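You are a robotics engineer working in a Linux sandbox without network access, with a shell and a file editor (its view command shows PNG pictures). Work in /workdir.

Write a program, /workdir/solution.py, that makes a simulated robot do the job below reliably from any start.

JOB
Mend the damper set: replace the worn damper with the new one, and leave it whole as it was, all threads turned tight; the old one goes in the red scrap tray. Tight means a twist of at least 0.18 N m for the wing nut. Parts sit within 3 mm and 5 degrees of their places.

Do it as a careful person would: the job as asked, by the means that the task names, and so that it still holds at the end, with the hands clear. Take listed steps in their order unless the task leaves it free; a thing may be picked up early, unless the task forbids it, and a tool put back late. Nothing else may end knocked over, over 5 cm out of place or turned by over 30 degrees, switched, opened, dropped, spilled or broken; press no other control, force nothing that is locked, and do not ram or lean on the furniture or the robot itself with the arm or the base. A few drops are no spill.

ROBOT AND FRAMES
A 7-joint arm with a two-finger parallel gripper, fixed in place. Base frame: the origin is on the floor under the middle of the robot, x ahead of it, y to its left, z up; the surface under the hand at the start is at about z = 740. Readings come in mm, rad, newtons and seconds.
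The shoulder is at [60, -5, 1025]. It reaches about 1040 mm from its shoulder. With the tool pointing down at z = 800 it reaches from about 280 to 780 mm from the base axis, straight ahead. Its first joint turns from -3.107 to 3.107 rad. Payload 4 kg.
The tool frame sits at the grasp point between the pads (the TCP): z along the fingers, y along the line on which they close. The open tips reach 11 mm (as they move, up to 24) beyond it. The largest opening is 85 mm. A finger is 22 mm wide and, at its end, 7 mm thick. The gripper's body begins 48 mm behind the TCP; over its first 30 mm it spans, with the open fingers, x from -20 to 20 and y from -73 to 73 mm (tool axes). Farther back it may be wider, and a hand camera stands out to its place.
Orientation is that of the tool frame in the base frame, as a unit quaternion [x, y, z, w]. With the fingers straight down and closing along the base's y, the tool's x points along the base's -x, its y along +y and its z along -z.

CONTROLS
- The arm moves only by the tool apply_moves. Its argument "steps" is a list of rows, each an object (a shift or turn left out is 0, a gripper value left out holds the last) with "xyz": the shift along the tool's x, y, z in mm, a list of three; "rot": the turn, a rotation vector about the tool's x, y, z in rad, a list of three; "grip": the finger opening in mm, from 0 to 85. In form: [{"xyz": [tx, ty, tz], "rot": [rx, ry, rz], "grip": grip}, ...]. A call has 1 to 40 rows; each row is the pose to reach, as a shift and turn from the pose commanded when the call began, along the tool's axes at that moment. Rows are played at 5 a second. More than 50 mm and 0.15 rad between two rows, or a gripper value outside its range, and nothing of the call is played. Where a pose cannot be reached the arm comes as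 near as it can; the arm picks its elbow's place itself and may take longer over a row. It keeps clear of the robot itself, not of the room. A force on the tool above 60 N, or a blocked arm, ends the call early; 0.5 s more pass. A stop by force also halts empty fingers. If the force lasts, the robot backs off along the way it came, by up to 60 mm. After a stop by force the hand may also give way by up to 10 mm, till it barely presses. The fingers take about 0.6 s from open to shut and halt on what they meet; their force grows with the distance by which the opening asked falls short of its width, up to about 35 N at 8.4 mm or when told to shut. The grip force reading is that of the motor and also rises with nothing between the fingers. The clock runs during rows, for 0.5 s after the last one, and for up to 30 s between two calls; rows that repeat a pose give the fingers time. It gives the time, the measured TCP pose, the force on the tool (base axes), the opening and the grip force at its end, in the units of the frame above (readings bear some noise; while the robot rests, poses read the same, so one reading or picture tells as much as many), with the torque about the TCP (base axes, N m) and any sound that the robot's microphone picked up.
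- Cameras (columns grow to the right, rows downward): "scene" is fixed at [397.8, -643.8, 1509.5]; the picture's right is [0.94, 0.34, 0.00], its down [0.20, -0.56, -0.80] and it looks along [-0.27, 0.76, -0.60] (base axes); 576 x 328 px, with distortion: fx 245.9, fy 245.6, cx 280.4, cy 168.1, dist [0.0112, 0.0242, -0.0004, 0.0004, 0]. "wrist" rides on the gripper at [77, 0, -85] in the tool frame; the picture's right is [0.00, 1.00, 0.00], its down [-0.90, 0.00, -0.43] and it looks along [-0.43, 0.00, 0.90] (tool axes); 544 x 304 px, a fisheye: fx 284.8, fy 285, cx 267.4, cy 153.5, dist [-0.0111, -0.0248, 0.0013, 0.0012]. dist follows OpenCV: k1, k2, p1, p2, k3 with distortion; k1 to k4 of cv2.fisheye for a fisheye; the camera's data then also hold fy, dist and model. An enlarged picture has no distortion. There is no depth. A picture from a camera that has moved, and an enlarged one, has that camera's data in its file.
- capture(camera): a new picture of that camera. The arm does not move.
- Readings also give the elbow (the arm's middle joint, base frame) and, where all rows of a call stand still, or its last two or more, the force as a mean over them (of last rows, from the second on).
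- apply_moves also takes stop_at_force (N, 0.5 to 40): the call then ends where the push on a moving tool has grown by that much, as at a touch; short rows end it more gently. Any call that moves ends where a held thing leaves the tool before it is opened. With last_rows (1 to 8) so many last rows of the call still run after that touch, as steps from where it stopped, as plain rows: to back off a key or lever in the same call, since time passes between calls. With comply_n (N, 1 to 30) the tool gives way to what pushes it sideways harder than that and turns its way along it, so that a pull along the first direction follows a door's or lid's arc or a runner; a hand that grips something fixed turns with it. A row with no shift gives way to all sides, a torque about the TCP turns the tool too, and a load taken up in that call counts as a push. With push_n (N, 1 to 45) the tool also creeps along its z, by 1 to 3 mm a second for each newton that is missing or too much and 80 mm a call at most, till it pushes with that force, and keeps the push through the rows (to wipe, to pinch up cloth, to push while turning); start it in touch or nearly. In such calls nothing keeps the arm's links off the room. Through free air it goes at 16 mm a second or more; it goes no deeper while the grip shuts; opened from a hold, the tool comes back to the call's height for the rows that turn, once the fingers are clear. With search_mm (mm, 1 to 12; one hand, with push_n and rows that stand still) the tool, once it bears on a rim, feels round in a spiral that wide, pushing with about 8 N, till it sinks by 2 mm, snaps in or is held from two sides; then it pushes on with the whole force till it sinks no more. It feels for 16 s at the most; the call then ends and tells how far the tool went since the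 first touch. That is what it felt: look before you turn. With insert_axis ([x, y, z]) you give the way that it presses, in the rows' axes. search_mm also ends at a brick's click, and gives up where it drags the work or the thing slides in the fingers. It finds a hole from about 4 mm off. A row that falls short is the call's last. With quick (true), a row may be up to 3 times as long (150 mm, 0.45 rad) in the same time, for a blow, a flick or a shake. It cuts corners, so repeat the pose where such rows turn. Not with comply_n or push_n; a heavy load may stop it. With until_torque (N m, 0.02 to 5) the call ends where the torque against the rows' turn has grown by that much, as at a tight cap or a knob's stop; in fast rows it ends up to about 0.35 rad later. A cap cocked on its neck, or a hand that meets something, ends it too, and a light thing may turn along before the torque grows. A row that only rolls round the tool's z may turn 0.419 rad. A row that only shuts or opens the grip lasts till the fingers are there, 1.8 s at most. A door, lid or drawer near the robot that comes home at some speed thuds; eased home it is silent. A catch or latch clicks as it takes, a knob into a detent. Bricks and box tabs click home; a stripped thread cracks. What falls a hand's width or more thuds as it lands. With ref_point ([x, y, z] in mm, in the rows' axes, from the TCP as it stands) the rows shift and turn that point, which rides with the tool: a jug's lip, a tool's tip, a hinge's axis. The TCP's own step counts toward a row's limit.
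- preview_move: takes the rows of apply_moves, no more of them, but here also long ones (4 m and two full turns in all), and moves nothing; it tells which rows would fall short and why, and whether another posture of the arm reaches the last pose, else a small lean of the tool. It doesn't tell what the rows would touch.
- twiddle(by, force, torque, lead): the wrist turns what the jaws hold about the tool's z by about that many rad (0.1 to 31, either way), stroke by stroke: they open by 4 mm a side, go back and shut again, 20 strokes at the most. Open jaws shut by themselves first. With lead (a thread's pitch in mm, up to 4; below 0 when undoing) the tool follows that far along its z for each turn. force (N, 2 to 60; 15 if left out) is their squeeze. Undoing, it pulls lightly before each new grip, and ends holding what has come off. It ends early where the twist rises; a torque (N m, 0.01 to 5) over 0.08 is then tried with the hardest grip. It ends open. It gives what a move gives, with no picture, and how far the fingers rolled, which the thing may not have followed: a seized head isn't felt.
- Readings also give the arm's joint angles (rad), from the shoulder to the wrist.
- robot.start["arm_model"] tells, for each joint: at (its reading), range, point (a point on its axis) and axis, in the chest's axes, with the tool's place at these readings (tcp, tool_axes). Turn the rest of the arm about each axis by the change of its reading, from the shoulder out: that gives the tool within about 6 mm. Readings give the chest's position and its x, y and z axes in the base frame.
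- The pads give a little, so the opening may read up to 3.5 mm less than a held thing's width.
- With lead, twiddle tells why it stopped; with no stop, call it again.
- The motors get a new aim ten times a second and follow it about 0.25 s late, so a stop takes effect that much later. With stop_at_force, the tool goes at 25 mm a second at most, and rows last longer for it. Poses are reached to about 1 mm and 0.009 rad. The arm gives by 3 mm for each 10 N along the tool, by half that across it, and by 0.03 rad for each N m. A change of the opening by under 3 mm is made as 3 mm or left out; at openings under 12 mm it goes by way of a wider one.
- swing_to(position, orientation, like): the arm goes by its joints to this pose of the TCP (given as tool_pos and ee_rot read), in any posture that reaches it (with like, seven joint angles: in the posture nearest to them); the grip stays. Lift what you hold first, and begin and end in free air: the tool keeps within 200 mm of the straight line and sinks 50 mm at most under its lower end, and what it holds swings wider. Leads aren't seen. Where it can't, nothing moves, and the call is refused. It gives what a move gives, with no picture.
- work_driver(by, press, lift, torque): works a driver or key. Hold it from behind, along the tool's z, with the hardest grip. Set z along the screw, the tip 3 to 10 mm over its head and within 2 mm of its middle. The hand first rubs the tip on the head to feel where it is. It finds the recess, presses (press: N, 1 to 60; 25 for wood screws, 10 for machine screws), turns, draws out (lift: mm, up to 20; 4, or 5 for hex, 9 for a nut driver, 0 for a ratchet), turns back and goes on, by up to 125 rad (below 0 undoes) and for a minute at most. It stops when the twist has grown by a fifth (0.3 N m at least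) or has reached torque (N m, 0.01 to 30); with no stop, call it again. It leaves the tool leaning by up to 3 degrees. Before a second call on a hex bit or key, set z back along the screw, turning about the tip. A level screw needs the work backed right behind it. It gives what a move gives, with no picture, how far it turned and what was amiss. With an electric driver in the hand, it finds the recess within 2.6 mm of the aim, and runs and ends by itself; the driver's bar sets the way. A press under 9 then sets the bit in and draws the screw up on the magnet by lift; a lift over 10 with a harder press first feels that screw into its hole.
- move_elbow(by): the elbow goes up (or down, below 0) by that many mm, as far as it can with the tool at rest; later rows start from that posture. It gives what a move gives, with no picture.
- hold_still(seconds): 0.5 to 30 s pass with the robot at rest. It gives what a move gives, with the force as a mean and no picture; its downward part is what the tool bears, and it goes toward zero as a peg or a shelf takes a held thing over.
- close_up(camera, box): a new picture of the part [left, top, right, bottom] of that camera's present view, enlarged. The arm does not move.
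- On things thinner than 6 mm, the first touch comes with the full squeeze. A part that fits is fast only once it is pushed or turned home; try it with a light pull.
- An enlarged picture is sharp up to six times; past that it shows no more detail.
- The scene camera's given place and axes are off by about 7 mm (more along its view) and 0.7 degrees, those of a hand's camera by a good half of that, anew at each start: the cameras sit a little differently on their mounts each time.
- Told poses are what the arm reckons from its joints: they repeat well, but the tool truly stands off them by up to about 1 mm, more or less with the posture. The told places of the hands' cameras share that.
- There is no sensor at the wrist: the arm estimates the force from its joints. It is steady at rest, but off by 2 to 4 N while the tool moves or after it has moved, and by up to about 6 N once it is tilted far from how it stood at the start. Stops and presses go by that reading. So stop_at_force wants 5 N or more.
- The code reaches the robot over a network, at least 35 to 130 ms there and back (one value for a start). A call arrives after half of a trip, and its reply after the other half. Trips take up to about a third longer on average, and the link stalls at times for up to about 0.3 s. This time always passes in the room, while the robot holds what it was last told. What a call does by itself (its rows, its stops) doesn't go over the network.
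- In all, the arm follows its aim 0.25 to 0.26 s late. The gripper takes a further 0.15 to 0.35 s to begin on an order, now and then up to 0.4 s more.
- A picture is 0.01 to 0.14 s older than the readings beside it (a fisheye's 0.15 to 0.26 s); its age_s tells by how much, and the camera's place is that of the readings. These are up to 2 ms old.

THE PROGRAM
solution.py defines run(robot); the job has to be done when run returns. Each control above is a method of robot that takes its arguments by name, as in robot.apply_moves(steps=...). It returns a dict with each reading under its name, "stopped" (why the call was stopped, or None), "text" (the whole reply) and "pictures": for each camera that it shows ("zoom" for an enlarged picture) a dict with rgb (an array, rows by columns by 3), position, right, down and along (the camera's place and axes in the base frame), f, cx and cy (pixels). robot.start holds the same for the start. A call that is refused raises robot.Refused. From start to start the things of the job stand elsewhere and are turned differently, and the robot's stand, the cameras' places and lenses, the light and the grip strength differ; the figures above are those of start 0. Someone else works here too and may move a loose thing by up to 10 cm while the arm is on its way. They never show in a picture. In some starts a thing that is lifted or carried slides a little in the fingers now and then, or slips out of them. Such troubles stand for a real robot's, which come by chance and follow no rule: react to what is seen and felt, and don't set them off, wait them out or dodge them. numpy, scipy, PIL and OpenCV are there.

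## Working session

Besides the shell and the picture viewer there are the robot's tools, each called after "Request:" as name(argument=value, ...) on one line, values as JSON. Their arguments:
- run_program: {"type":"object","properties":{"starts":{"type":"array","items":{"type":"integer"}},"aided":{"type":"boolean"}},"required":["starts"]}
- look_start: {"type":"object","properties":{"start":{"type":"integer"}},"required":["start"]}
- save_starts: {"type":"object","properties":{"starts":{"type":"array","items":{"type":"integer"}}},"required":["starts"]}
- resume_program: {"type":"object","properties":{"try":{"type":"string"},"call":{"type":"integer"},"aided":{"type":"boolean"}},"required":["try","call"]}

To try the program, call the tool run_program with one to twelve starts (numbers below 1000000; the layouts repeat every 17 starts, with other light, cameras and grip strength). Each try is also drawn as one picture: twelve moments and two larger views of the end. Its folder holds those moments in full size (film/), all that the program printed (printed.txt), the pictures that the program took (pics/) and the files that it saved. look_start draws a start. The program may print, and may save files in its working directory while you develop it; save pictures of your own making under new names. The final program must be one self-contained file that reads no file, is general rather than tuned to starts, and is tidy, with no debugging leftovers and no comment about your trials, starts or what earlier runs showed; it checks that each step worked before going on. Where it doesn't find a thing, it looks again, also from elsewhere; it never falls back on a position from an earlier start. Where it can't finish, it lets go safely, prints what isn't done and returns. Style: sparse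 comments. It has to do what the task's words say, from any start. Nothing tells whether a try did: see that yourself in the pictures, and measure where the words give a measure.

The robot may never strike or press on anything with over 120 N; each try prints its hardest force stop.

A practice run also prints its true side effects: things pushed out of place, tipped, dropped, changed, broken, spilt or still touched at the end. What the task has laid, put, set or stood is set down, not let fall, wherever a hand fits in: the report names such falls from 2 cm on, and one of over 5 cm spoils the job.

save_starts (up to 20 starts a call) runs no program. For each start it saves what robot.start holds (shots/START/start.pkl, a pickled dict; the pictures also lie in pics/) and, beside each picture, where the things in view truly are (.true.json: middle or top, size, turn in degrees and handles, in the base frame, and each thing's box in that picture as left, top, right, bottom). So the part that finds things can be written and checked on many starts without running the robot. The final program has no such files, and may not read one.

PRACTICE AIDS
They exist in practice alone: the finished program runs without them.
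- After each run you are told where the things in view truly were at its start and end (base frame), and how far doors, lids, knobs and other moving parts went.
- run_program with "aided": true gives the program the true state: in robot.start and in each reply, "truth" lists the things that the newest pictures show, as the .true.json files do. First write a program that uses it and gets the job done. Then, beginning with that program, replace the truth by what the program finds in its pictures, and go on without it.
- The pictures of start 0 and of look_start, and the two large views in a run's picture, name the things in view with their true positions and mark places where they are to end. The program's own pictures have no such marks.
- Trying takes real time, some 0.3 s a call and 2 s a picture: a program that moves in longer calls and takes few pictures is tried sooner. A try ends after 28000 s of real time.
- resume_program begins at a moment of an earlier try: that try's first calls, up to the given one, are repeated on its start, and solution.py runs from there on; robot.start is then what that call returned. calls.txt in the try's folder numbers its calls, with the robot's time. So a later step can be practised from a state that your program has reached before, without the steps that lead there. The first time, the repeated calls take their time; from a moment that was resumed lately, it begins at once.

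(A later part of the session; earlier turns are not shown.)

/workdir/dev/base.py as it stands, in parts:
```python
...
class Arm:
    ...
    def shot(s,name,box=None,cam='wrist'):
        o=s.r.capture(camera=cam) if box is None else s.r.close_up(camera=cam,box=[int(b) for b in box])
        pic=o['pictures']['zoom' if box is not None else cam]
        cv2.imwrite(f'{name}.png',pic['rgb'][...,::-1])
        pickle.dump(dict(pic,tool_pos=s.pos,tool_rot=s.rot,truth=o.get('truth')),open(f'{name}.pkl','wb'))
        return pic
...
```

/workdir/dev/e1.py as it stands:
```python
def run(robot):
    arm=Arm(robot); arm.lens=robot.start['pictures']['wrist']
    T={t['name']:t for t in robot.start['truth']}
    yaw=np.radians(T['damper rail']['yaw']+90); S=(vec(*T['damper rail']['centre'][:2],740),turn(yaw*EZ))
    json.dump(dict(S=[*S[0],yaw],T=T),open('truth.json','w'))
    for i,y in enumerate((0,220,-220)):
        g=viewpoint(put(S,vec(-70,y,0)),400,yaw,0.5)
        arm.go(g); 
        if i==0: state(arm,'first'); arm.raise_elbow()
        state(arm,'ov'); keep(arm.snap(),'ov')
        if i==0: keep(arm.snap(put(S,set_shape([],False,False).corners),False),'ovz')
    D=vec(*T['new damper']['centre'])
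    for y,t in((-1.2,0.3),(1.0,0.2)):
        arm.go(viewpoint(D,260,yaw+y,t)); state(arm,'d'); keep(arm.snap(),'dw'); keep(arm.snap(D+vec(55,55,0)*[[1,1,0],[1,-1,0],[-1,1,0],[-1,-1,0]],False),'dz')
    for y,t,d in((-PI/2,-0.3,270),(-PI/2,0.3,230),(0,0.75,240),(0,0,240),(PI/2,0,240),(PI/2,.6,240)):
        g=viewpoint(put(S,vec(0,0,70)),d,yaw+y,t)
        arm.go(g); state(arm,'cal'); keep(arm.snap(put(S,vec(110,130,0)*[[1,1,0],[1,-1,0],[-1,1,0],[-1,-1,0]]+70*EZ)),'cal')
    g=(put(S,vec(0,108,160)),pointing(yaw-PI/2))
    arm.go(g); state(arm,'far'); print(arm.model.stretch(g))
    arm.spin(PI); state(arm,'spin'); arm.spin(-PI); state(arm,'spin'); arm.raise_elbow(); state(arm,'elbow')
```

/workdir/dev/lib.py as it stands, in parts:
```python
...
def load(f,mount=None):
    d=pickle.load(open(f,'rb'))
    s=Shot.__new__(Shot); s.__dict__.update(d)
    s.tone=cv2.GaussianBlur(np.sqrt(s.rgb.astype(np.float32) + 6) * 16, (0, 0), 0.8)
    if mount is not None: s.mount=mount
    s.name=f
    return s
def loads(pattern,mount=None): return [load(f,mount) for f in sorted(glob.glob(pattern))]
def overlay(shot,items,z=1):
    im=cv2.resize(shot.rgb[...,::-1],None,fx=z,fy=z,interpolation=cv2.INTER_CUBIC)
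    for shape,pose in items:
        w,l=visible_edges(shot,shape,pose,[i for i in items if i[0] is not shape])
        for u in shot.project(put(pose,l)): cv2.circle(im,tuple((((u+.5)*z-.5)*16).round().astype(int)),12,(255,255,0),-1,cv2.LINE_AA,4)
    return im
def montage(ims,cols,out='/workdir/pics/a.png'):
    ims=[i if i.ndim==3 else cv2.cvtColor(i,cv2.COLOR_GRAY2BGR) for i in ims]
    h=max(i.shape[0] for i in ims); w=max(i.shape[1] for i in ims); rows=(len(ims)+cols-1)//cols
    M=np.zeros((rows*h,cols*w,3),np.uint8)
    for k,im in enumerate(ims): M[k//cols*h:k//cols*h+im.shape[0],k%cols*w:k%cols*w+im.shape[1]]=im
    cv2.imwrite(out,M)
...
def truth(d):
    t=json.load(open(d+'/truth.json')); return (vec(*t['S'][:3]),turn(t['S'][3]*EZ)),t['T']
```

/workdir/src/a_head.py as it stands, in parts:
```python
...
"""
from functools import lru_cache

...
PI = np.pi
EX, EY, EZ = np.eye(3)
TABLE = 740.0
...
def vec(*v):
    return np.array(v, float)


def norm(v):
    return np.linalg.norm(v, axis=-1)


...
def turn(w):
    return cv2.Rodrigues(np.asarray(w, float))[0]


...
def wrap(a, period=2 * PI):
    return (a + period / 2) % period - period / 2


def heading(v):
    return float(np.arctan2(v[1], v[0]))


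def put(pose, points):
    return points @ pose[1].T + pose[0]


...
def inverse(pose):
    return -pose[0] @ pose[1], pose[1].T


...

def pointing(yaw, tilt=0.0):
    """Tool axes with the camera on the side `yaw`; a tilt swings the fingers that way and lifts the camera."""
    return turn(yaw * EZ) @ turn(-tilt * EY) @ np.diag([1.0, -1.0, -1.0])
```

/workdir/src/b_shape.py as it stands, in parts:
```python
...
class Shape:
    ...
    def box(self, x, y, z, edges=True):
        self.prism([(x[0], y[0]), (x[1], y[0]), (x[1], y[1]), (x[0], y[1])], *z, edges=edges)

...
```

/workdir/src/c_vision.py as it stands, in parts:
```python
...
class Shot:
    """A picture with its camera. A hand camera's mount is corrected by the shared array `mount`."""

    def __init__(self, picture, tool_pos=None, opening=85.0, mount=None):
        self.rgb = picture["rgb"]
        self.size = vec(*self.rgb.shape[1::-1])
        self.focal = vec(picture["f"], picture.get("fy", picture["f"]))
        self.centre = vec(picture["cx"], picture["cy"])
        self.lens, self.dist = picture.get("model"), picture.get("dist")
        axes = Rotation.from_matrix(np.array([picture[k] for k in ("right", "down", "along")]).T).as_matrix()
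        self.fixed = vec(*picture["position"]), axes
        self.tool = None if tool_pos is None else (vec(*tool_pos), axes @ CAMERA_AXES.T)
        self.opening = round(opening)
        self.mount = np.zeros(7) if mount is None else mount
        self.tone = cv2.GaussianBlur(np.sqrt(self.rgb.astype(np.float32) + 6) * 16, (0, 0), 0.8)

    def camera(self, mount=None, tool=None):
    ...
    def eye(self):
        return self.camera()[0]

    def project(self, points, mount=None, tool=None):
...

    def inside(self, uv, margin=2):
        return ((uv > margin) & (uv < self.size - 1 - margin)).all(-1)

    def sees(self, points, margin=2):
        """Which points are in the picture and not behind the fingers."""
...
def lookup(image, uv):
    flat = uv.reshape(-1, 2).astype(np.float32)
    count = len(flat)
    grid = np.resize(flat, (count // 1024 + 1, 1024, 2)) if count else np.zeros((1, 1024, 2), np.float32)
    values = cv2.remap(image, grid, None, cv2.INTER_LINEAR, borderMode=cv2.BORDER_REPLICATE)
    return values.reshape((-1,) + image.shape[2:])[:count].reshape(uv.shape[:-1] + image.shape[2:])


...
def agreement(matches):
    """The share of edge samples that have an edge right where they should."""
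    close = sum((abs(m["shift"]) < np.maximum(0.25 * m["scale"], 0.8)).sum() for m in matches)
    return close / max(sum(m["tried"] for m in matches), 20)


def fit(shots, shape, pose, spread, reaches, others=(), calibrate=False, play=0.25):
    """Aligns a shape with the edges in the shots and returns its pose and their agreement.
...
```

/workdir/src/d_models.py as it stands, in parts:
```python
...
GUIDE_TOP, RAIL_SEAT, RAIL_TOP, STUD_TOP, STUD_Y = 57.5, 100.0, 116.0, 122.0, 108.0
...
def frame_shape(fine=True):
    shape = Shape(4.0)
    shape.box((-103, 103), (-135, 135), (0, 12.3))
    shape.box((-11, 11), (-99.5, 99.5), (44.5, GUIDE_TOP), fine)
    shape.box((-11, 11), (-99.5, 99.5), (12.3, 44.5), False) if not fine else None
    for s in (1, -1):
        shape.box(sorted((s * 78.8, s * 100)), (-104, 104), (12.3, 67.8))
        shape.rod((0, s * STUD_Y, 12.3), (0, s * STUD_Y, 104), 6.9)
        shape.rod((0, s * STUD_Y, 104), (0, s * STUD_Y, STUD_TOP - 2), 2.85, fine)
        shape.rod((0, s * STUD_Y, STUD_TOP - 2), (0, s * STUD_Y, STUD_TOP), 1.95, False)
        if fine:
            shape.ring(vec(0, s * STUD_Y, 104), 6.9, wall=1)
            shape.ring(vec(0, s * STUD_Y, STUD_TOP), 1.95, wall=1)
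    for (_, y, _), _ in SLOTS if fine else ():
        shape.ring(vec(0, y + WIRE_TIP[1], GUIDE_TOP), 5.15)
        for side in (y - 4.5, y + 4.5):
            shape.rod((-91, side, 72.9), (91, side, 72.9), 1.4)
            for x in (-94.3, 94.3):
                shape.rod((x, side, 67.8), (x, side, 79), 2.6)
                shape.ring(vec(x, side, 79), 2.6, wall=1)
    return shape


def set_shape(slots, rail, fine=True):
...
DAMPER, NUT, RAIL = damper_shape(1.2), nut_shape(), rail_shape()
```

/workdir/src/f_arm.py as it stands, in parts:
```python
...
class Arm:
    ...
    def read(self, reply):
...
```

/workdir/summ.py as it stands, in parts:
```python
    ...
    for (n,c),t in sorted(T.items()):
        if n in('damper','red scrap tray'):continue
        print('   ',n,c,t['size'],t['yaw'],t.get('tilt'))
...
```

View /workdir/pics/a.png

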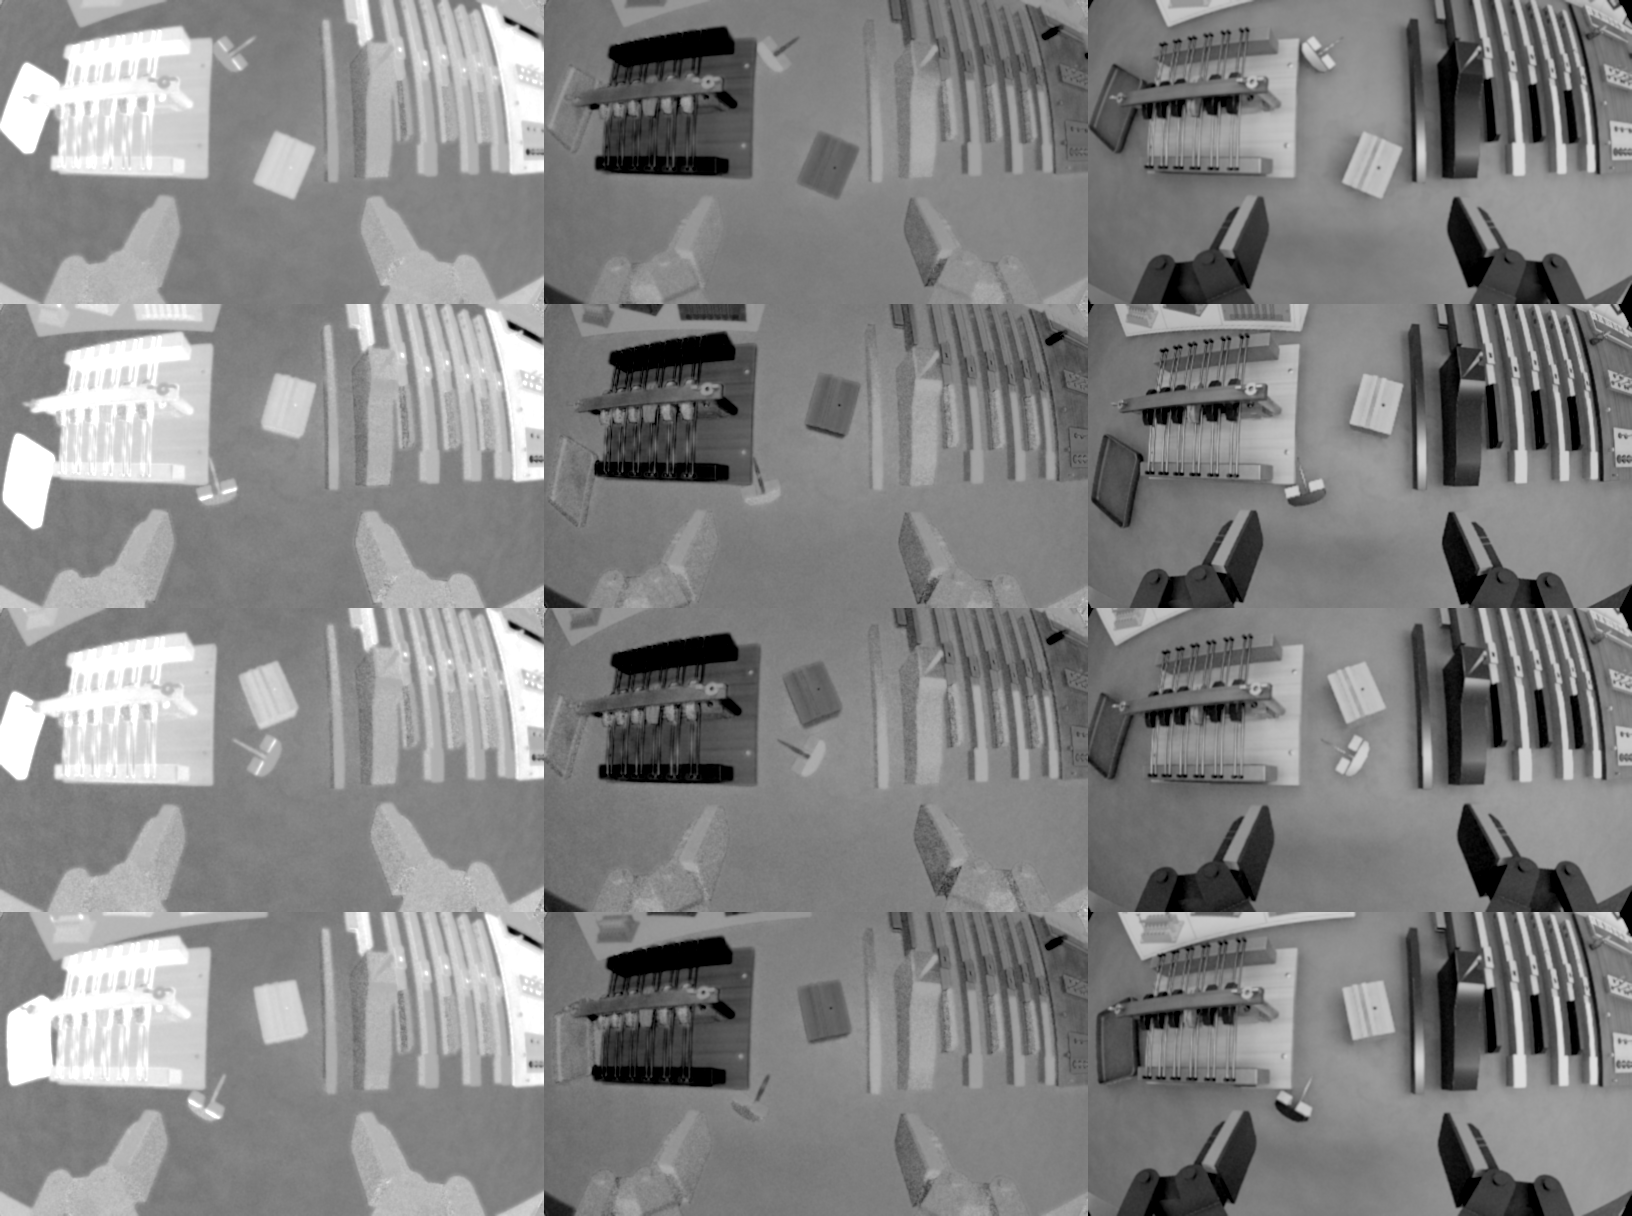

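View /workdir/pics/b.png

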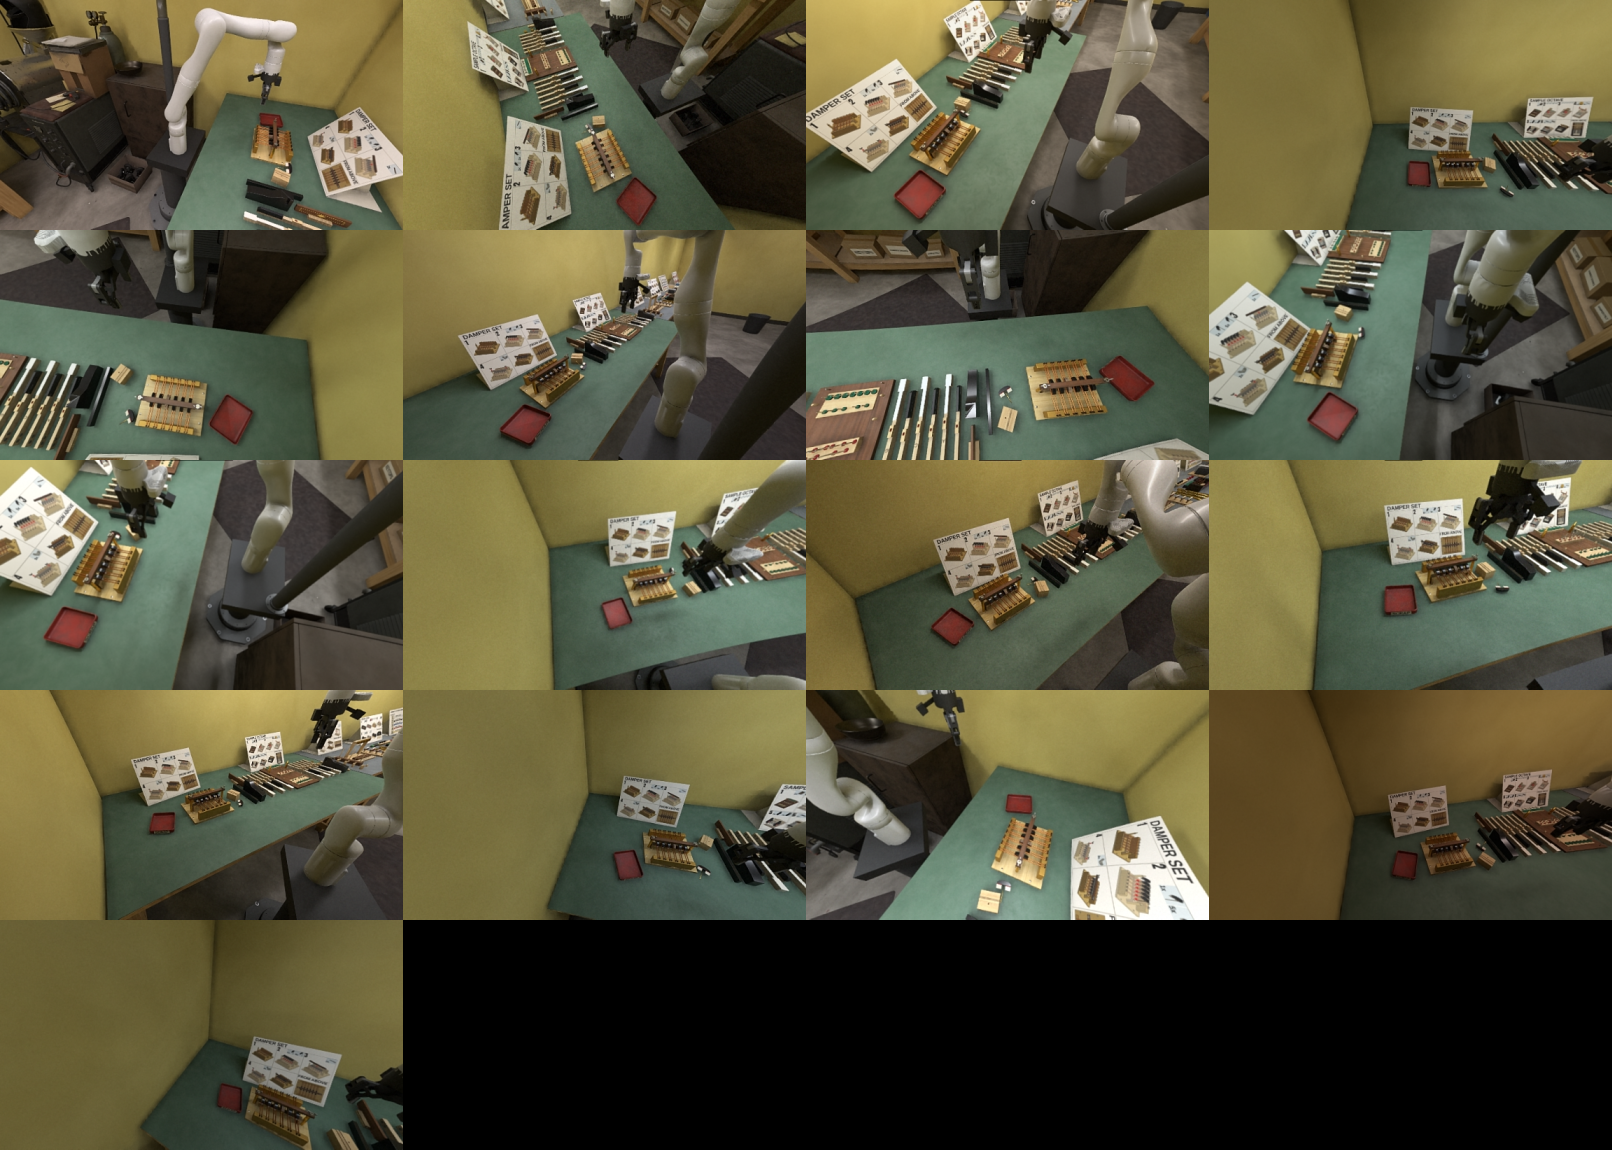

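```bash
cd /workdir && cat > /tmp/v.py <<'E'
exec(open('/workdir/dev/lib.py').read())
def logs(rgb):
    v=np.log(cv2.GaussianBlur(rgb.astype(np.float32),(0,0),0.7)+8)
    return np.dstack([v[...,0]-v[...,1],v[...,2]-v[...,1],v.mean(2)])
for k in (4,5,7,10,12,13,15,16):
    S,T=truth(f'runs/011_start{k}'); m=np.load(f'runs/011_start{k}/mount.npy')
    s=loads(f'runs/011_start{k}/*_ov.pkl',m)[0]
    L=logs(s.rgb); ref=np.median(L[(L[...,0]<np.percentile(L[...,0],20)+0.05)],0)
    z=loads(f'runs/011_start{k}/*_ovz.pkl',m)[0]; Z=logs(z.rgb)-ref
    def at(p,s=z,Z=Z): return np.median(lookup(Z,s.project(put(S,np.array(p,float)))),0)
    tr=put(inverse(S),vec(*T['red scrap tray']['top']))
    print(k,ref,'rail',at([(0,y,116) for y in range(-80,80,10)]),'board',at([(x,-125,12) for x in range(-90,-40,10)]),'bridge',at([(-90,y,68) for y in (-95,-85,95)]),
      'worn',at([(-20,-10.6+y,93) for y in (-4,-3,3,4)]),'good',at([(-20,-39.6+y,93) for y in (-4,-3,3,4)]),'nut',at([(x,108,125) for x in(-5,5)]),'tray',at([tr],s,L-ref))
    for d in loads(f'runs/011_start{k}/*_dz.pkl',m):
        D=logs(d.rgb)-ref; w=(D[...,0]>0.12)&(D[...,0]<0.33)&(D[...,1]>-0.08)&(D[...,2]>0.1); r=(D[...,0]>.9)&(D[...,1]>0); g=D[...,0]<.12
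        print('    white',np.percentile(D[w],[10,50,90],axis=0).T.ravel(),'red',np.median(D[r],0),'green',np.percentile(D[g],[2,50,98],axis=0).T.ravel())
E
python3 /tmp/v.py
```

```text
4 [-0.2  -0.15  4.55] rail [ 0.46 -0.05 -0.05] board [ 0.31 -0.1   0.63] bridge [ 0.41 -0.45  0.53] worn [ 0.38 -0.04  0.12] good [ 0.24  0.14 -1.14] nut [0.21 0.07 0.32] tray [ 1.09 -0.01 -0.3 ]
    white [0.22 0.23 0.23 0.05 0.06 0.07 0.58 0.65 0.68] red [ 1.33  0.25 -0.5 ] green [-0.02  0.01  0.04 -0.02  0.02  0.05 -0.57 -0.04  0.12]
    white [0.21 0.23 0.24 0.05 0.06 0.07 0.48 0.65 0.69] red [ 1.32  0.23 -0.52] green [-0.01  0.02  0.06 -0.    0.03  0.05 -0.66 -0.03  0.12]
5 [-0.15 -0.19  4.59] rail [ 0.48 -0.05 -0.05] board [ 0.3  -0.09  0.62] bridge [ 0.4  -0.44  0.5 ] worn [ 0.38 -0.03  0.12] good [ 0.23  0.17 -0.99] nut [0.22 0.07 0.29] tray [ 1.08 -0.   -0.31]
    white [0.22 0.23 0.23 0.05 0.06 0.07 0.41 0.52 0.55] red [ 1.27  0.24 -0.6 ] green [-0.02  0.02  0.07 -0.03  0.03  0.07 -0.7  -0.26 -0.03]
    white [0.19 0.23 0.24 0.01 0.06 0.13 0.3  0.6  0.65] red [ 1.14  0.2  -0.47] green [-0.01  0.03  0.08 -0.05  0.03  0.08 -1.2  -0.12  0.04]
7 [-0.23 -0.15  4.64] rail [ 0.47 -0.04 -0.06] board [ 0.31 -0.09  0.6 ] bridge [ 0.41 -0.44  0.49] worn [ 0.38 -0.03  0.13] good [ 0.22  0.16 -1.08] nut [0.22 0.08 0.32] tray [ 1.11 -0.01 -0.34]
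    white [0.23 0.24 0.24 0.03 0.05 0.06 0.39 0.48 0.59] red [ 1.33  0.24 -0.6 ] green [-0.02  0.01  0.06 -0.03  0.03  0.06 -0.6  -0.04  0.16]
    white [ 0.23  0.31  0.31 -0.08 -0.07  0.05  0.36  0.47  0.54] red [ 1.32  0.24 -0.69] green [-0.01  0.02  0.07 -0.02  0.03  0.06 -0.89 -0.22  0.02]
10 [-0.15 -0.21  4.68] rail [ 0.46 -0.03 -0.1 ] board [ 0.3  -0.08  0.54] bridge [ 0.4  -0.45  0.43] worn [ 0.38 -0.03  0.05] good [ 0.22  0.15 -1.  ] nut [0.21 0.1  0.29] tray [ 1.09  0.01 -0.31]
    white [0.2  0.23 0.24 0.03 0.05 0.18 0.21 0.47 0.55] red [ 1.32  0.24 -0.55] green [-0.    0.03  0.08 -0.16  0.03  0.07 -1.04 -0.04  0.17]
    white [0.19 0.23 0.24 0.02 0.05 0.19 0.18 0.34 0.49] red [ 1.3   0.23 -0.69] green [-0.02  0.03  0.08 -0.08  0.03  0.06 -1.64 -0.18  0.14]
12 [-0.19 -0.19  4.55] rail [ 0.47 -0.05  0.07] board [ 0.3  -0.09  0.76] bridge [ 0.4  -0.44  0.63] worn [ 0.39 -0.03  0.26] good [ 0.23  0.15 -0.88] nut [0.22 0.07 0.45] tray [ 1.12 -0.01 -0.36]
    white [0.22 0.23 0.24 0.04 0.05 0.08 0.4  0.56 0.58] red [ 1.33  0.24 -0.45] green [-0.02  0.02  0.07 -0.04  0.03  0.08 -0.52 -0.12  0.1 ]
    white [0.19 0.23 0.24 0.03 0.05 0.19 0.16 0.55 0.6 ] red [ 1.33  0.24 -0.43] green [-0.01  0.03  0.08 -0.06  0.03  0.08 -0.76 -0.04  0.13]
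13 [-0.2  -0.13  4.66] rail [ 0.47 -0.04 -0.08] board [ 0.31 -0.09  0.58] bridge [ 0.4  -0.43  0.46] worn [ 0.38 -0.03  0.1 ] good [ 0.22  0.15 -1.  ] nut [0.22 0.07 0.26] tray [ 1.1   0.   -0.35]
    white [0.18 0.18 0.23 0.05 0.19 0.2  0.27 0.55 0.6 ] red [ 1.33  0.26 -0.48] green [-0.02  0.    0.05 -0.03  0.02  0.06 -0.49 -0.12  0.08]
    white [ 0.18  0.23  0.3  -0.07  0.05  0.2   0.18  0.51  0.58] red [ 1.31  0.25 -0.53] green [-0.    0.02  0.07 -0.01  0.03  0.06 -0.63 -0.11  0.09]
15 [-0.19 -0.16  4.65] rail [ 0.48 -0.05 -0.11] board [ 0.31 -0.09  0.52] bridge [ 0.41 -0.45  0.42] worn [ 0.38 -0.04 -0.01] good [ 0.23  0.11 -1.07] nut [0.23 0.06 0.2 ] tray [ 1.11 -0.01 -0.34]
    white [0.18 0.19 0.23 0.04 0.19 0.2  0.26 0.49 0.73] red [ 1.25  0.21 -0.74] green [-0.02  0.01  0.08 -0.07  0.02  0.09 -0.91 -0.18  0.01]
    white [0.18 0.19 0.23 0.04 0.18 0.19 0.28 0.48 0.61] red [ 1.3   0.22 -0.76] green [-0.05  0.02  0.07 -0.21  0.03  0.07 -1.96 -0.14  0.09]
16 [-0.19 -0.16  4.31] rail [ 0.48 -0.06 -0.01] board [ 0.31 -0.11  0.68] bridge [ 0.41 -0.46  0.53] worn [ 0.39 -0.03  0.13] good [ 0.26  0.16 -0.96] nut [0.23 0.05 0.34] tray [ 1.11 -0.03 -0.3 ]
    white [0.22 0.24 0.25 0.02 0.03 0.06 0.39 0.53 0.59] red [ 1.35  0.22 -0.61] green [-0.02  0.01  0.04 -0.04  0.02  0.05 -0.43  0.02  0.19]
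    white [ 0.23  0.25  0.31 -0.08  0.02  0.04  0.29  0.52  0.67] red [ 1.34  0.2  -0.62] green [-0.01  0.02  0.06 -0.02  0.03  0.06 -0.47 -0.01  0.2 ]
```

```bash
cd /workdir && python3 - <<'E'
import re
p='src/a_head.py'; s=open(p).read()
s=s.replace("from functools import lru_cache","from functools import cached_property, lru_cache")
s=s.replace('''def heading(v):''','''def ramp(x, lo, hi):
    return np.clip((x - lo) / (hi - lo), 0, 1)


def heading(v):''')
s=s.replace('''def pointing(''','''def level(x, y, yaw=0.0, height=0.0):
    return vec(x, y, TABLE + height), turn(yaw * EZ)


def lattice(*axes):
    return np.stack(np.meshgrid(*axes, indexing="ij"), -1).reshape(-1, len(axes)).astype(float)


def pointing(''')
open(p,'w').write(s)
p='src/c_vision.py'; s=open(p).read()
s=s.replace('''    def __init__(self, picture, tool_pos=None, opening=85.0, mount=None):''','''    def __init__(self, picture, tool_pos=None, opening=85.0, mount=None, table=None):''')
s=s.replace('''        self.tone = cv2.GaussianBlur(np.sqrt(self.rgb.astype(np.float32) + 6) * 16, (0, 0), 0.8)
''','''        self.table = self.table_colour() if table is None else table

    @cached_property
    def tone(self):
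        return cv2.GaussianBlur(np.sqrt(self.rgb.astype(np.float32) + 6) * 16, (0, 0), 0.8)

    @cached_property
    def logs(self):
        r, g, b = cv2.split(np.log(cv2.GaussianBlur(self.rgb.astype(np.float32), (0, 0), 0.7) + 8))
        return np.dstack([r - g, b - g, (r + g + b) / 3])

    def table_colour(self):
        points = lattice(np.arange(-900, 900, 15), np.arange(-900, 900, 15), [TABLE])
        seen = lookup(self.logs, self.project(points[self.sees(points)]))
        return np.median(seen[seen[:, 0] < np.percentile(seen[:, 0], 10) + 0.05], 0)

    @cached_property
    def paint(self):
        """How well each pixel suits each colour, judged against the green of the table."""
        red, blue, light = cv2.split(self.logs - self.table)
        grey = ramp(red, 0.09, 0.16) * ramp(red, 0.34, 0.28) * ramp(blue, -0.06, -0.01)
        return dict(green=ramp(red, 0.15, 0.08), other=ramp(red, 0.08, 0.15), grey=grey,
                    white=grey * ramp(blue, 0.18, 0.12) * ramp(light, -0.15, 0.15),
                    gold=ramp(red, 0.15, 0.25) * ramp(blue, -0.16, -0.3), red=ramp(red, 0.6, 0.8),
                    brown=ramp(red, 0.3, 0.37) * ramp(red, 0.75, 0.6) * ramp(blue, -0.22, -0.14) * ramp(light, 0.55, 0.35))
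''')
s=s.replace('''    def inside(self''','''    def colour(self, name, points):
        return lookup(self.paint[name], self.project(points)) * self.sees(points)

    def inside(self''')
open(p,'w').write(s)
p='src/d_models.py'; s=open(p).read()
s=s.replace('''    shape.box((-11, 11), (-99.5, 99.5), (44.5, GUIDE_TOP), fine)
    shape.box((-11, 11), (-99.5, 99.5), (12.3, 44.5), False) if not fine else None
''','''    shape.box((-11, 11), (-99.5, 99.5), (44.5, GUIDE_TOP), fine)
''')
open(p,'w').write(s)
p='dev/lib.py'; s=open(p).read()
s=s.replace("    s.tone=cv2.GaussianBlur(np.sqrt(s.rgb.astype(np.float32) + 6) * 16, (0, 0), 0.8)\n","")
s=s.replace("    s.name=f\n","    s.name=f\n    if 'table' not in d: s.table=s.table_colour() if s.lens else load(sorted(glob.glob(os.path.dirname(f)+'/*_ov.pkl'))[0]).table\n")
open(p,'w').write(s)
E
cat > src/e_find.py <<'E'
# ---------------------------------------------------------------- finding things

def within(x, y, x0=-1.0, y0=-1.0):
    return lambda u, v: (u < x) & (v < y) & (u > x0) & (v > y0)


def border(x, y, width):
    return lambda u, v: (u < x + width) & (v < y + width) & ((u > x) | (v > y))


# How a thing looks from above: its height, its size, the cell for the search, and (colour, weight, region).
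SET_LOOK = 60, 180, 6, [("gold", 0.4, within(102, 104, 77)), ("gold", -0.4, within(25, 100)), ("other", 0.3, within(90, 115)),
                        ("green", 0.3, border(112, 140, 24)), ("red", -0.5, within(90, 115))]
TRAY_LOOK = 18, 115, 4, [("red", 1, within(62, 72)), ("red", -1, border(67, 77, 10))]
FELT_LOOK = 15, 38, 1.5, [("white", 1, within(25, 4, 9)), ("white", -0.7, within(5.5, 4)), ("white", -1, border(29, 11, 6)),
                          ("other", -0.3, border(29, 24, 6))]
RAIL_LOOK = 14, 140, 3, [("brown", 1, within(118, 7)), ("brown", -1, border(125, 15, 8))]
NUT_LOOK = 8, 30, 1.0, [("grey", 0.6, within(6, 6)), ("grey", 0.4, within(15, 1.5)), ("grey", -1, border(19, 12, 7)),
                        ("other", -0.3, border(19, 12, 7))]


def scan(shot, look, centre, half, count=1):
    """The places round a centre that best show a look, as (score, pose); half a turn is not told apart."""
    height, size, cell, pattern = look
    span, near = np.arange(-half - size, half + size, cell), np.arange(-int(size / cell), int(size / cell) + 1) * cell
    points = lattice(centre[0] + span, centre[1] + span, [TABLE + height]).reshape(len(span), -1, 3)
    uv, seen = shot.project(points), shot.sees(points)
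    layers = {name: np.float32(lookup(shot.paint[name], uv) * seen) for name, _, _ in pattern}
    yaws = np.linspace(0, PI, int(1.5 * size / cell), endpoint=False)
    best, turned = np.full(seen.shape, -1.0), np.zeros(seen.shape)
    for yaw in yaws:
        u, v = abs(lattice(near, near) @ turn(yaw * EZ)[:2, :2]).T.reshape(2, len(near), -1)
        kernels = dict.fromkeys(layers, 0)
        for name, weight, region in pattern:
            kernels[name] += weight * region(u, v) / region(u, v).sum()
        score = sum(cv2.filter2D(layers[name], -1, kernels[name], borderType=cv2.BORDER_CONSTANT) for name in layers)
        turned[score > best] = yaw
        best = np.maximum(best, score)
    best[norm(points[..., :2] - centre[:2]) > half] = -1
    places = []
    for _ in range(count):
        i = np.unravel_index(best.argmax(), best.shape)
        places.append((best[i], level(*points[i][:2], turned[i], height)))
        best[norm(points - points[i]) < 0.6 * size] = -1
    return places


E
cat > /tmp/v.py <<'E'
exec(open('/workdir/dev/lib.py').read())
for k in list(range(34))+[1000,5000,123456]:
    st=pickle.load(open(f'shots/{k}/start.pkl','rb'))
    T={t['name']:t for f in glob.glob(f'shots/{k}/pics/*.true.json') for t in json.load(open(f))}
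    s=Shot(st['pictures']['scene']); t0=time.time()
    r=scan(s,SET_LOOK,vec(0,0),850,3); c=vec(*T['damper rail']['centre'][:2]); yaw=np.radians(T['damper rail']['yaw']+90)
    tr=scan(s,TRAY_LOOK,r[0][1][0],400,2)
    print(k,s.table,[round(a,2) for a,_ in r],r[0][1][0][:2]-c,round(np.degrees(wrap(heading(r[0][1][1][:,0])-yaw,PI))),'tray',[round(a,2) for a,_ in tr],tr[0][1][0][:2]-T['red scrap tray']['top'][:2],round(time.time()-t0,1))
E
python3 /tmp/v.py
```

```text
Traceback (most recent call last):
  File "/tmp/v.py", line 4, in <module>
    T={t['name']:t for f in glob.glob(f'shots/{k}/pics/*.true.json') for t in json.load(open(f))}
       ~^^^^^^^^
TypeError: string indices must be integers, not 'str'
```

```bash
cd /workdir && python3 -c "
import json;print(json.load(open('shots/0/pics/000_scene.true.json')).keys())"; cat >> dev/lib.py <<'E'
def start_truth(k):
    T={t['name']:t for f in glob.glob(f'/workdir/shots/{k}/pics/*.true.json') for t in json.load(open(f))['things']}
    return T
E
sed -i "s/^    T={t.*/    T=start_truth(k)/" /tmp/v.py; python3 /tmp/v.py
```

```text
dict_keys(['time_s', 'things'])
0 [-0.16 -0.19  4.49] [np.float64(0.81), np.float64(0.63), np.float64(0.54)] [-8.  2.] 0 tray [np.float64(0.71), np.float64(0.35)] [-8.  5.] 1.4
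1 [-0.19 -0.21  4.59] [np.float64(0.88), np.float64(0.62), np.float64(0.61)] [0. 6.] -2 tray [np.float64(0.98), np.float64(0.31)] [1. 5.] 1.4
2 [-0.14 -0.2   4.89] [np.float64(0.67), np.float64(0.55), np.float64(0.53)] [24. -8.] 0 tray [np.float64(0.95), np.float64(0.33)] [12. -9.] 1.3
3 [-0.18 -0.18  4.33] [np.float64(0.64), np.float64(0.5), np.float64(0.49)] [-6. 22.] 4 tray [np.float64(0.96), np.float64(0.32)] [ 1. 12.] 1.3
4 [-0.21 -0.18  4.58] [np.float64(0.91), np.float64(0.59), np.float64(0.54)] [6. 2.] -2 tray [np.float64(0.98), np.float64(0.3)] [3. 4.] 1.3
5 [-0.18 -0.13  4.65] [np.float64(0.64), np.float64(0.61), np.float64(0.6)] [-676. -174.] -12 tray [np.float64(0.0), np.float64(0.0)] [-618.  -10.] 1.3
6 [-0.21 -0.17  4.62] [np.float64(0.87), np.float64(0.56), np.float64(0.55)] [-8.  0.] 2 tray [np.float64(0.81), np.float64(0.3)] [10. -3.] 1.4
7 [-0.23 -0.14  4.79] [np.float64(0.65), np.float64(0.6), np.float64(0.55)] [-4. 10.] 4 tray [np.float64(0.93), np.float64(0.31)] [1. 5.] 1.4
8 [-0.2  -0.14  4.85] [np.float64(0.69), np.float64(0.6), np.float64(0.55)] [ 6. -2.] -4 tray [np.float64(0.97), np.float64(0.32)] [ 9. -7.] 1.4
9 [-0.21 -0.15  4.63] [np.float64(0.79), np.float64(0.56), np.float64(0.55)] [-8. 18.] 0 tray [np.float64(0.78), np.float64(0.29)] [0. 2.] 1.4
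10 [-0.14 -0.22  4.5 ] [np.float64(0.64), np.float64(0.55), np.float64(0.5)] [-12.  10.] 0 tray [np.float64(0.97), np.float64(0.32)] [6. 0.] 1.4
11 [-0.21 -0.15  4.64] [np.float64(0.6), np.float64(0.52), np.float64(0.5)] [ 14. -36.] 0 tray [np.float64(0.94), np.float64(0.35)] [ 7. -4.] 1.4
12 [-0.18 -0.19  4.59] [np.float64(0.66), np.float64(0.58), np.float64(0.56)] [  2. -25.] 1 tray [np.float64(0.91), np.float64(0.35)] [ 0. -7.] 1.4
13 [-0.22 -0.13  4.28] [np.float64(0.7), np.float64(0.54), np.float64(0.51)] [12.  4.] -4 tray [np.float64(0.9), np.float64(0.33)] [15.  5.] 1.4
14 [-0.22 -0.16  4.7 ] [np.float64(0.86), np.float64(0.51), np.float64(0.5)] [-10.  -1.] 1 tray [np.float64(0.89), np.float64(0.27)] [ 0. 11.] 1.4
15 [-0.06 -0.21  4.08] [np.float64(0.75), np.float64(0.58), np.float64(0.57)] [ 2. 10.] 0 tray [np.float64(0.95), np.float64(0.34)] [0. 3.] 1.3
16 [-0.22 -0.19  4.03] [np.float64(0.64), np.float64(0.5), np.float64(0.46)] [-2. -8.] 0 tray [np.float64(0.96), np.float64(0.34)] [ 1. -2.] 1.4
17 [-0.22 -0.18  4.43] [np.float64(0.7), np.float64(0.7), np.float64(0.62)] [16. 44.] 4 tray [np.float64(0.72), np.float64(0.35)] [ 0. 27.] 1.4
18 [-0.06 -0.27  4.57] [np.float64(0.84), np.float64(0.6), np.float64(0.56)] [-6.  0.] 2 tray [np.float64(0.89), np.float64(0.29)] [-1. -1.] 1.4
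19 [-0.22 -0.18  4.26] [np.float64(0.65), np.float64(0.61), np.float64(0.61)] [-516.  478.] -8 tray [np.float64(0.0), np.float64(0.0)] [-512.   21.] 1.4
20 [-0.21 -0.13  4.76] [np.float64(0.6), np.float64(0.51), np.float64(0.5)] [-12.  22.] 4 tray [np.float64(0.97), np.float64(0.32)] [-1. 16.] 1.4
21 [-0.22 -0.14  4.77] [np.float64(0.95), np.float64(0.61), np.float64(0.58)] [-6. -4.] -2 tray [np.float64(0.97), np.float64(0.33)] [-5. -6.] 1.4
22 [-0.23 -0.18  4.55] [np.float64(0.72), np.float64(0.55), np.float64(0.54)] [20.  6.] 0 tray [np.float64(0.9), np.float64(0.31)] [10. -2.] 1.4
23 [-0.19 -0.23  4.09] [np.float64(0.85), np.float64(0.54), np.float64(0.53)] [-2.  0.] -2 tray [np.float64(0.94), np.float64(0.27)] [ 0. -3.] 1.4
24 [-0.14 -0.23  4.6 ] [np.float64(0.66), np.float64(0.54), np.float64(0.52)] [ 8. -8.] 0 tray [np.float64(0.95), np.float64(0.31)] [10. -9.] 1.3
25 [-0.21 -0.2   4.15] [np.float64(0.64), np.float64(0.62), np.float64(0.6)] [12. -8.] 0 tray [np.float64(0.74), np.float64(0.3)] [ -5. -28.] 1.3
26 [-0.2  -0.16  4.72] [np.float64(0.79), np.float64(0.58), np.float64(0.57)] [-2.  6.] 0 tray [np.float64(0.87), np.float64(0.3)] [-6. -2.] 1.3
27 [-0.18 -0.19  4.64] [np.float64(0.57), np.float64(0.51), np.float64(0.5)] [-6. 16.] 0 tray [np.float64(0.78), np.float64(0.29)] [-8. -6.] 1.3
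28 [-0.17 -0.22  4.47] [np.float64(0.6), np.float64(0.52), np.float64(0.51)] [ 20. -36.] 0 tray [np.float64(0.94), np.float64(0.34)] [ 9. -4.] 1.3
29 [-0.22 -0.17  4.53] [np.float64(0.86), np.float64(0.57), np.float64(0.52)] [ 8. -7.] -3 tray [np.float64(0.9), np.float64(0.29)] [18. -1.] 1.3
30 [-0.24 -0.16  4.73] [np.float64(0.72), np.float64(0.71), np.float64(0.63)] [-462.  586.] -4 tray [np.float64(0.08), np.float64(0.0)] [-59.  63.] 1.4
31 [-0.19 -0.17  4.27] [np.float64(0.59), np.float64(0.56), np.float64(0.56)] [  8. -25.] -3 tray [np.float64(0.89), np.float64(0.31)] [10. -5.] 1.4
32 [-0.24 -0.14  4.85] [np.float64(0.73), np.float64(0.58), np.float64(0.56)] [ 8. -2.] 0 tray [np.float64(0.97), np.float64(0.33)] [ 6. -8.] 1.5
33 [-0.27 -0.08  4.55] [np.float64(0.68), np.float64(0.51), np.float64(0.51)] [10.  4.] 0 tray [np.float64(0.94), np.float64(0.34)] [9. 2.] 1.5
1000 [-0.19 -0.16  4.8 ] [np.float64(0.76), np.float64(0.65), np.float64(0.55)] [-10.  -1.] -3 tray [np.float64(0.86), np.float64(0.3)] [4. 7.] 1.5
5000 [-0.27 -0.12  4.38] [np.float64(0.61), np.float64(0.53), np.float64(0.52)] [ 6. 22.] 0 tray [np.float64(0.76), np.float64(0.39)] [ 2. 21.] 1.4
123456 [-0.17 -0.21  4.25] [np.float64(0.59), np.float64(0.58), np.float64(0.54)] [-522.  304.] -20 tray [np.float64(0.18), np.float64(0.02)] [-70.  -5.] 1.4
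```

```bash
cd /workdir && python3 - <<'E'
p='src/e_find.py'; s=open(p).read()
s=s.replace('''("green", 0.3, border(112, 140, 24)), ("red", -0.5, within(90, 115))]''','''("green", 0.3, border(112, 140, 24)), ("gold", -0.5, border(125, 150, 24)),
                        ("red", -0.5, within(90, 115))]''')
s+='''def resting(shape, R, place):
    """The pose in which a shape, turned by R, lies on the table at a place."""
    return vec(*place[:2], TABLE - (shape.corners @ R[2]).min()), R


def lying(pitch, roll=0.0, yaw=0.0):
    """A damper's axes: at pitch 0 the wire lies under the head, at PI it lies on top."""
    return turn(yaw * EZ) @ turn((PI / 2 + pitch) * EX) @ turn(roll * EZ)


def on_ray(shot, point, z):
    return point + (shot.eye - point) * (z - point[2]) / (shot.eye[2] - point[2])


def damper_guesses(shot, felts):
    for flip in (0, PI):
        for pitch, roll in ((0, 0), (0, 0.38), (0, -0.38), (0.73, 0), (PI / 2, 0), (PI, 0)):
            R = turn(flip * EZ) @ felts[1] @ lying(pitch, roll)
            middle = put(resting(DAMPER, R, felts[0]), -10.5 * EZ)
            yield on_ray(shot, felts[0], middle[2] + 3) - 3 * EZ + 10.5 * R[:, 2], R


def best_fit(shots, shape, guesses, spread, reach, others=()):
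    """Fits each guess roughly, the best few finely, and returns the best pose with its agreement."""
    rough = [fit(shots, shape, guess, spread, (reach, 0.6 * reach, 0.35 * reach), others) for guess in guesses]
    rough.sort(key=lambda result: -result[1])
    fine = [fit(shots, shape, pose, spread, (0.4 * reach, 1.2, 0.8, 0.5), others) for pose, _ in rough[:3]]
    return max(fine, key=lambda result: result[1])


'''
open(p,'w').write(s)
E
cat > /tmp/v.py <<'E'
exec(open('/workdir/dev/lib.py').read())
ims=[]; out={}
for k in (4,5,7,10,12,13,15,16):
    S,T=truth(f'runs/011_start{k}'); m=np.load(f'runs/011_start{k}/mount.npy'); c=vec(*T['new damper']['centre'])
    t0=time.time()
    for s in loads(f'runs/011_start{k}/*_ov.pkl',m)[::2]+loads(f'runs/011_start{k}/*_dw.pkl',m):
        r=scan(s,FELT_LOOK,put(S,vec(0,-200,0)),200,3)
        print('   ',[round(float(a),2) for a,_ in r],r[0][1][0][:2]-c[:2],round(time.time()-t0,1))
    z=loads(f'runs/011_start{k}/*_dz.pkl',m)
    sc,f=scan(z[0],FELT_LOOK,c,40)[0]; t0=time.time()
    sp=[4,4,3,.15,.15,.15]; oth=[(set_shape([],True,False),S)]
    print('  ',[round(float(fit(z,DAMPER,g,sp,(5,3,1.8),oth)[1]),2) for g in damper_guesses(z[0],f)])
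    t0=time.time()
    pose,score=best_fit(z,DAMPER,damper_guesses(z[0],f),sp,5,oth)
    R=pose[1]; print(k,round(sc,2),'score',round(score,2),'roll',np.degrees(np.arcsin(R[2,0])).round(1),'pitch',np.degrees(np.arctan2(-R[2,2],R[2,1])).round(1),'low',(put(pose,DAMPER.corners)[:,2].min()-740).round(1),'p',pose[0]-c,'yaw x',np.degrees(heading(R[:,0])).round(1),T['new damper']['yaw'],round(time.time()-t0,1))
    ims+=[overlay(s,[(DAMPER,pose)])[72:472,72:472] for s in z]; out[k]=pose
montage(ims,4); pickle.dump(out,open('dev/dampers.pkl','wb'))
E
python3 /tmp/v.py
```

```text
    [0.85, 0.39, 0.38] [7.  6.5] 0.5
    [0.8, 0.4, 0.33] [8.5 8. ] 1.0
    [0.95, 0.48, 0.41] [7. 8.] 1.5
    [0.92, 0.47, 0.43] [7.  9.5] 2.0
   [0.46, 0.19, 0.57, 0.33, 0.26, 0.2, 0.21, 0.16, 0.08, 0.16, 0.22, 0.24]
4 0.96 score 0.6 roll -19.5 pitch -0.6 low 1.1 p [16.19 16.01  5.67] yaw x 130.1 -49.0 0.7
    [0.67, 0.34, 0.33] [-7.5 -6. ] 0.6
    [0.93, 0.42, 0.41] [-10.5  -3. ] 1.1
    [0.97, 0.45, 0.42] [-12.  -3.] 1.6
    [0.96, 0.46, 0.44] [-13.5  -6. ] 2.2
   [0.25, 0.25, 0.24, 0.2, 0.23, 0.27, 0.33, 0.24, 0.21, 0.49, 0.25, 0.18]
5 0.99 score 0.71 roll -0.0 pitch 41.3 low 3.3 p [-18.67  -6.19  -8.24] yaw x -73.6 16.0 0.7
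    [0.88, 0.45, 0.43] [-10.   -4.5] 0.6
    [0.92, 0.44, 0.42] [-10.  -3.] 1.1
    [0.94, 0.46, 0.4] [-10.  -3.] 1.6
    [0.94, 0.47, 0.38] [-11.5  -4.5] 2.1
   [0.23, 0.23, 0.26, 0.25, 0.24, 0.25, 0.62, 0.4, 0.41, 0.47, 0.25, 0.22]
7 0.95 score 0.61 roll -0.1 pitch -0.8 low 2.1 p [-21.99  -6.6    6.51] yaw x -73.5 16.0 0.7
    [0.48, 0.36, 0.3] [-2.  -8.5] 0.5
    [0.4, 0.4, 0.3] [-0.5 -8.5] 1.0
    [0.93, 0.44, 0.36] [ -2. -10.] 1.5
    [0.93, 0.45, 0.35] [ -3.5 -11.5] 2.0
   [0.32, 0.31, 0.28, 0.29, 0.45, 0.43, 0.65, 0.5, 0.56, 0.56, 0.36, 0.34]
10 0.96 score 0.7 roll -0.2 pitch 1.3 low 2.7 p [ -6.77 -21.5    6.36] yaw x -17.7 73.0 0.7
    [0.92, 0.44, 0.4] [-9.92 -3.42] 0.5
    [0.91, 0.43, 0.39] [-8.42 -3.42] 1.0
    [0.98, 0.47, 0.37] [-9.92 -3.42] 1.5
    [0.97, 0.46, 0.42] [-11.42  -1.92] 2.0
   [0.36, 0.3, 0.3, 0.42, 0.29, 0.42, 0.55, 0.47, 0.49, 0.6, 0.36, 0.33]
12 0.99 score 0.68 roll -0.3 pitch 0.3 low 1.7 p [-21.78  -6.3    5.27] yaw x -74.6 15.0 0.7
    [0.88, 0.58, 0.45] [11. -6.] 0.5
    [0.84, 0.41, 0.38] [ 9.5 -4.5] 1.0
    [0.93, 0.45, 0.41] [ 9.5 -6. ] 1.5
    [0.94, 0.53, 0.47] [ 9.5 -6. ] 2.0
   [0.6, 0.52, 0.56, 0.42, 0.34, 0.29, 0.21, 0.19, 0.21, 0.33, 0.36, 0.35]
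13 0.95 score 0.67 roll 4.7 pitch 0.9 low 2.2 p [ 19.93 -11.27   5.76] yaw x 59.9 150.0 0.7
    [0.94, 0.46, 0.44] [-1.5 11. ] 0.5
    [0.96, 0.47, 0.46] [-3.  12.5] 1.0
    [0.99, 0.48, 0.47] [-4.5 12.5] 1.5
    [0.99, 0.47, 0.46] [-6. 11.] 2.0
   [0.39, 0.34, 0.31, 0.29, 0.39, 0.36, 0.43, 0.36, 0.36, 0.74, 0.35, 0.3]
15 1.0 score 0.8 roll -0.3 pitch 40.4 low -0.2 p [ -8.19  18.17 -11.54] yaw x -154.3 -65.0 0.6
    [0.56, 0.42, 0.32] [-6.  6.] 0.5
    [0.81, 0.46, 0.37] [-7.5  6. ] 1.0
    [0.92, 0.47, 0.36] [-9.  6.] 1.5
    [0.94, 0.46, 0.35] [-10.5   7.5] 1.9
   [0.31, 0.16, 0.36, 0.22, 0.18, 0.3, 0.51, 0.51, 0.25, 0.48, 0.14, 0.28]
16 0.93 score 0.57 roll 18.7 pitch -0.5 low 0.7 p [-19.83  11.45   5.02] yaw x -114.7 -116.0 0.7
```

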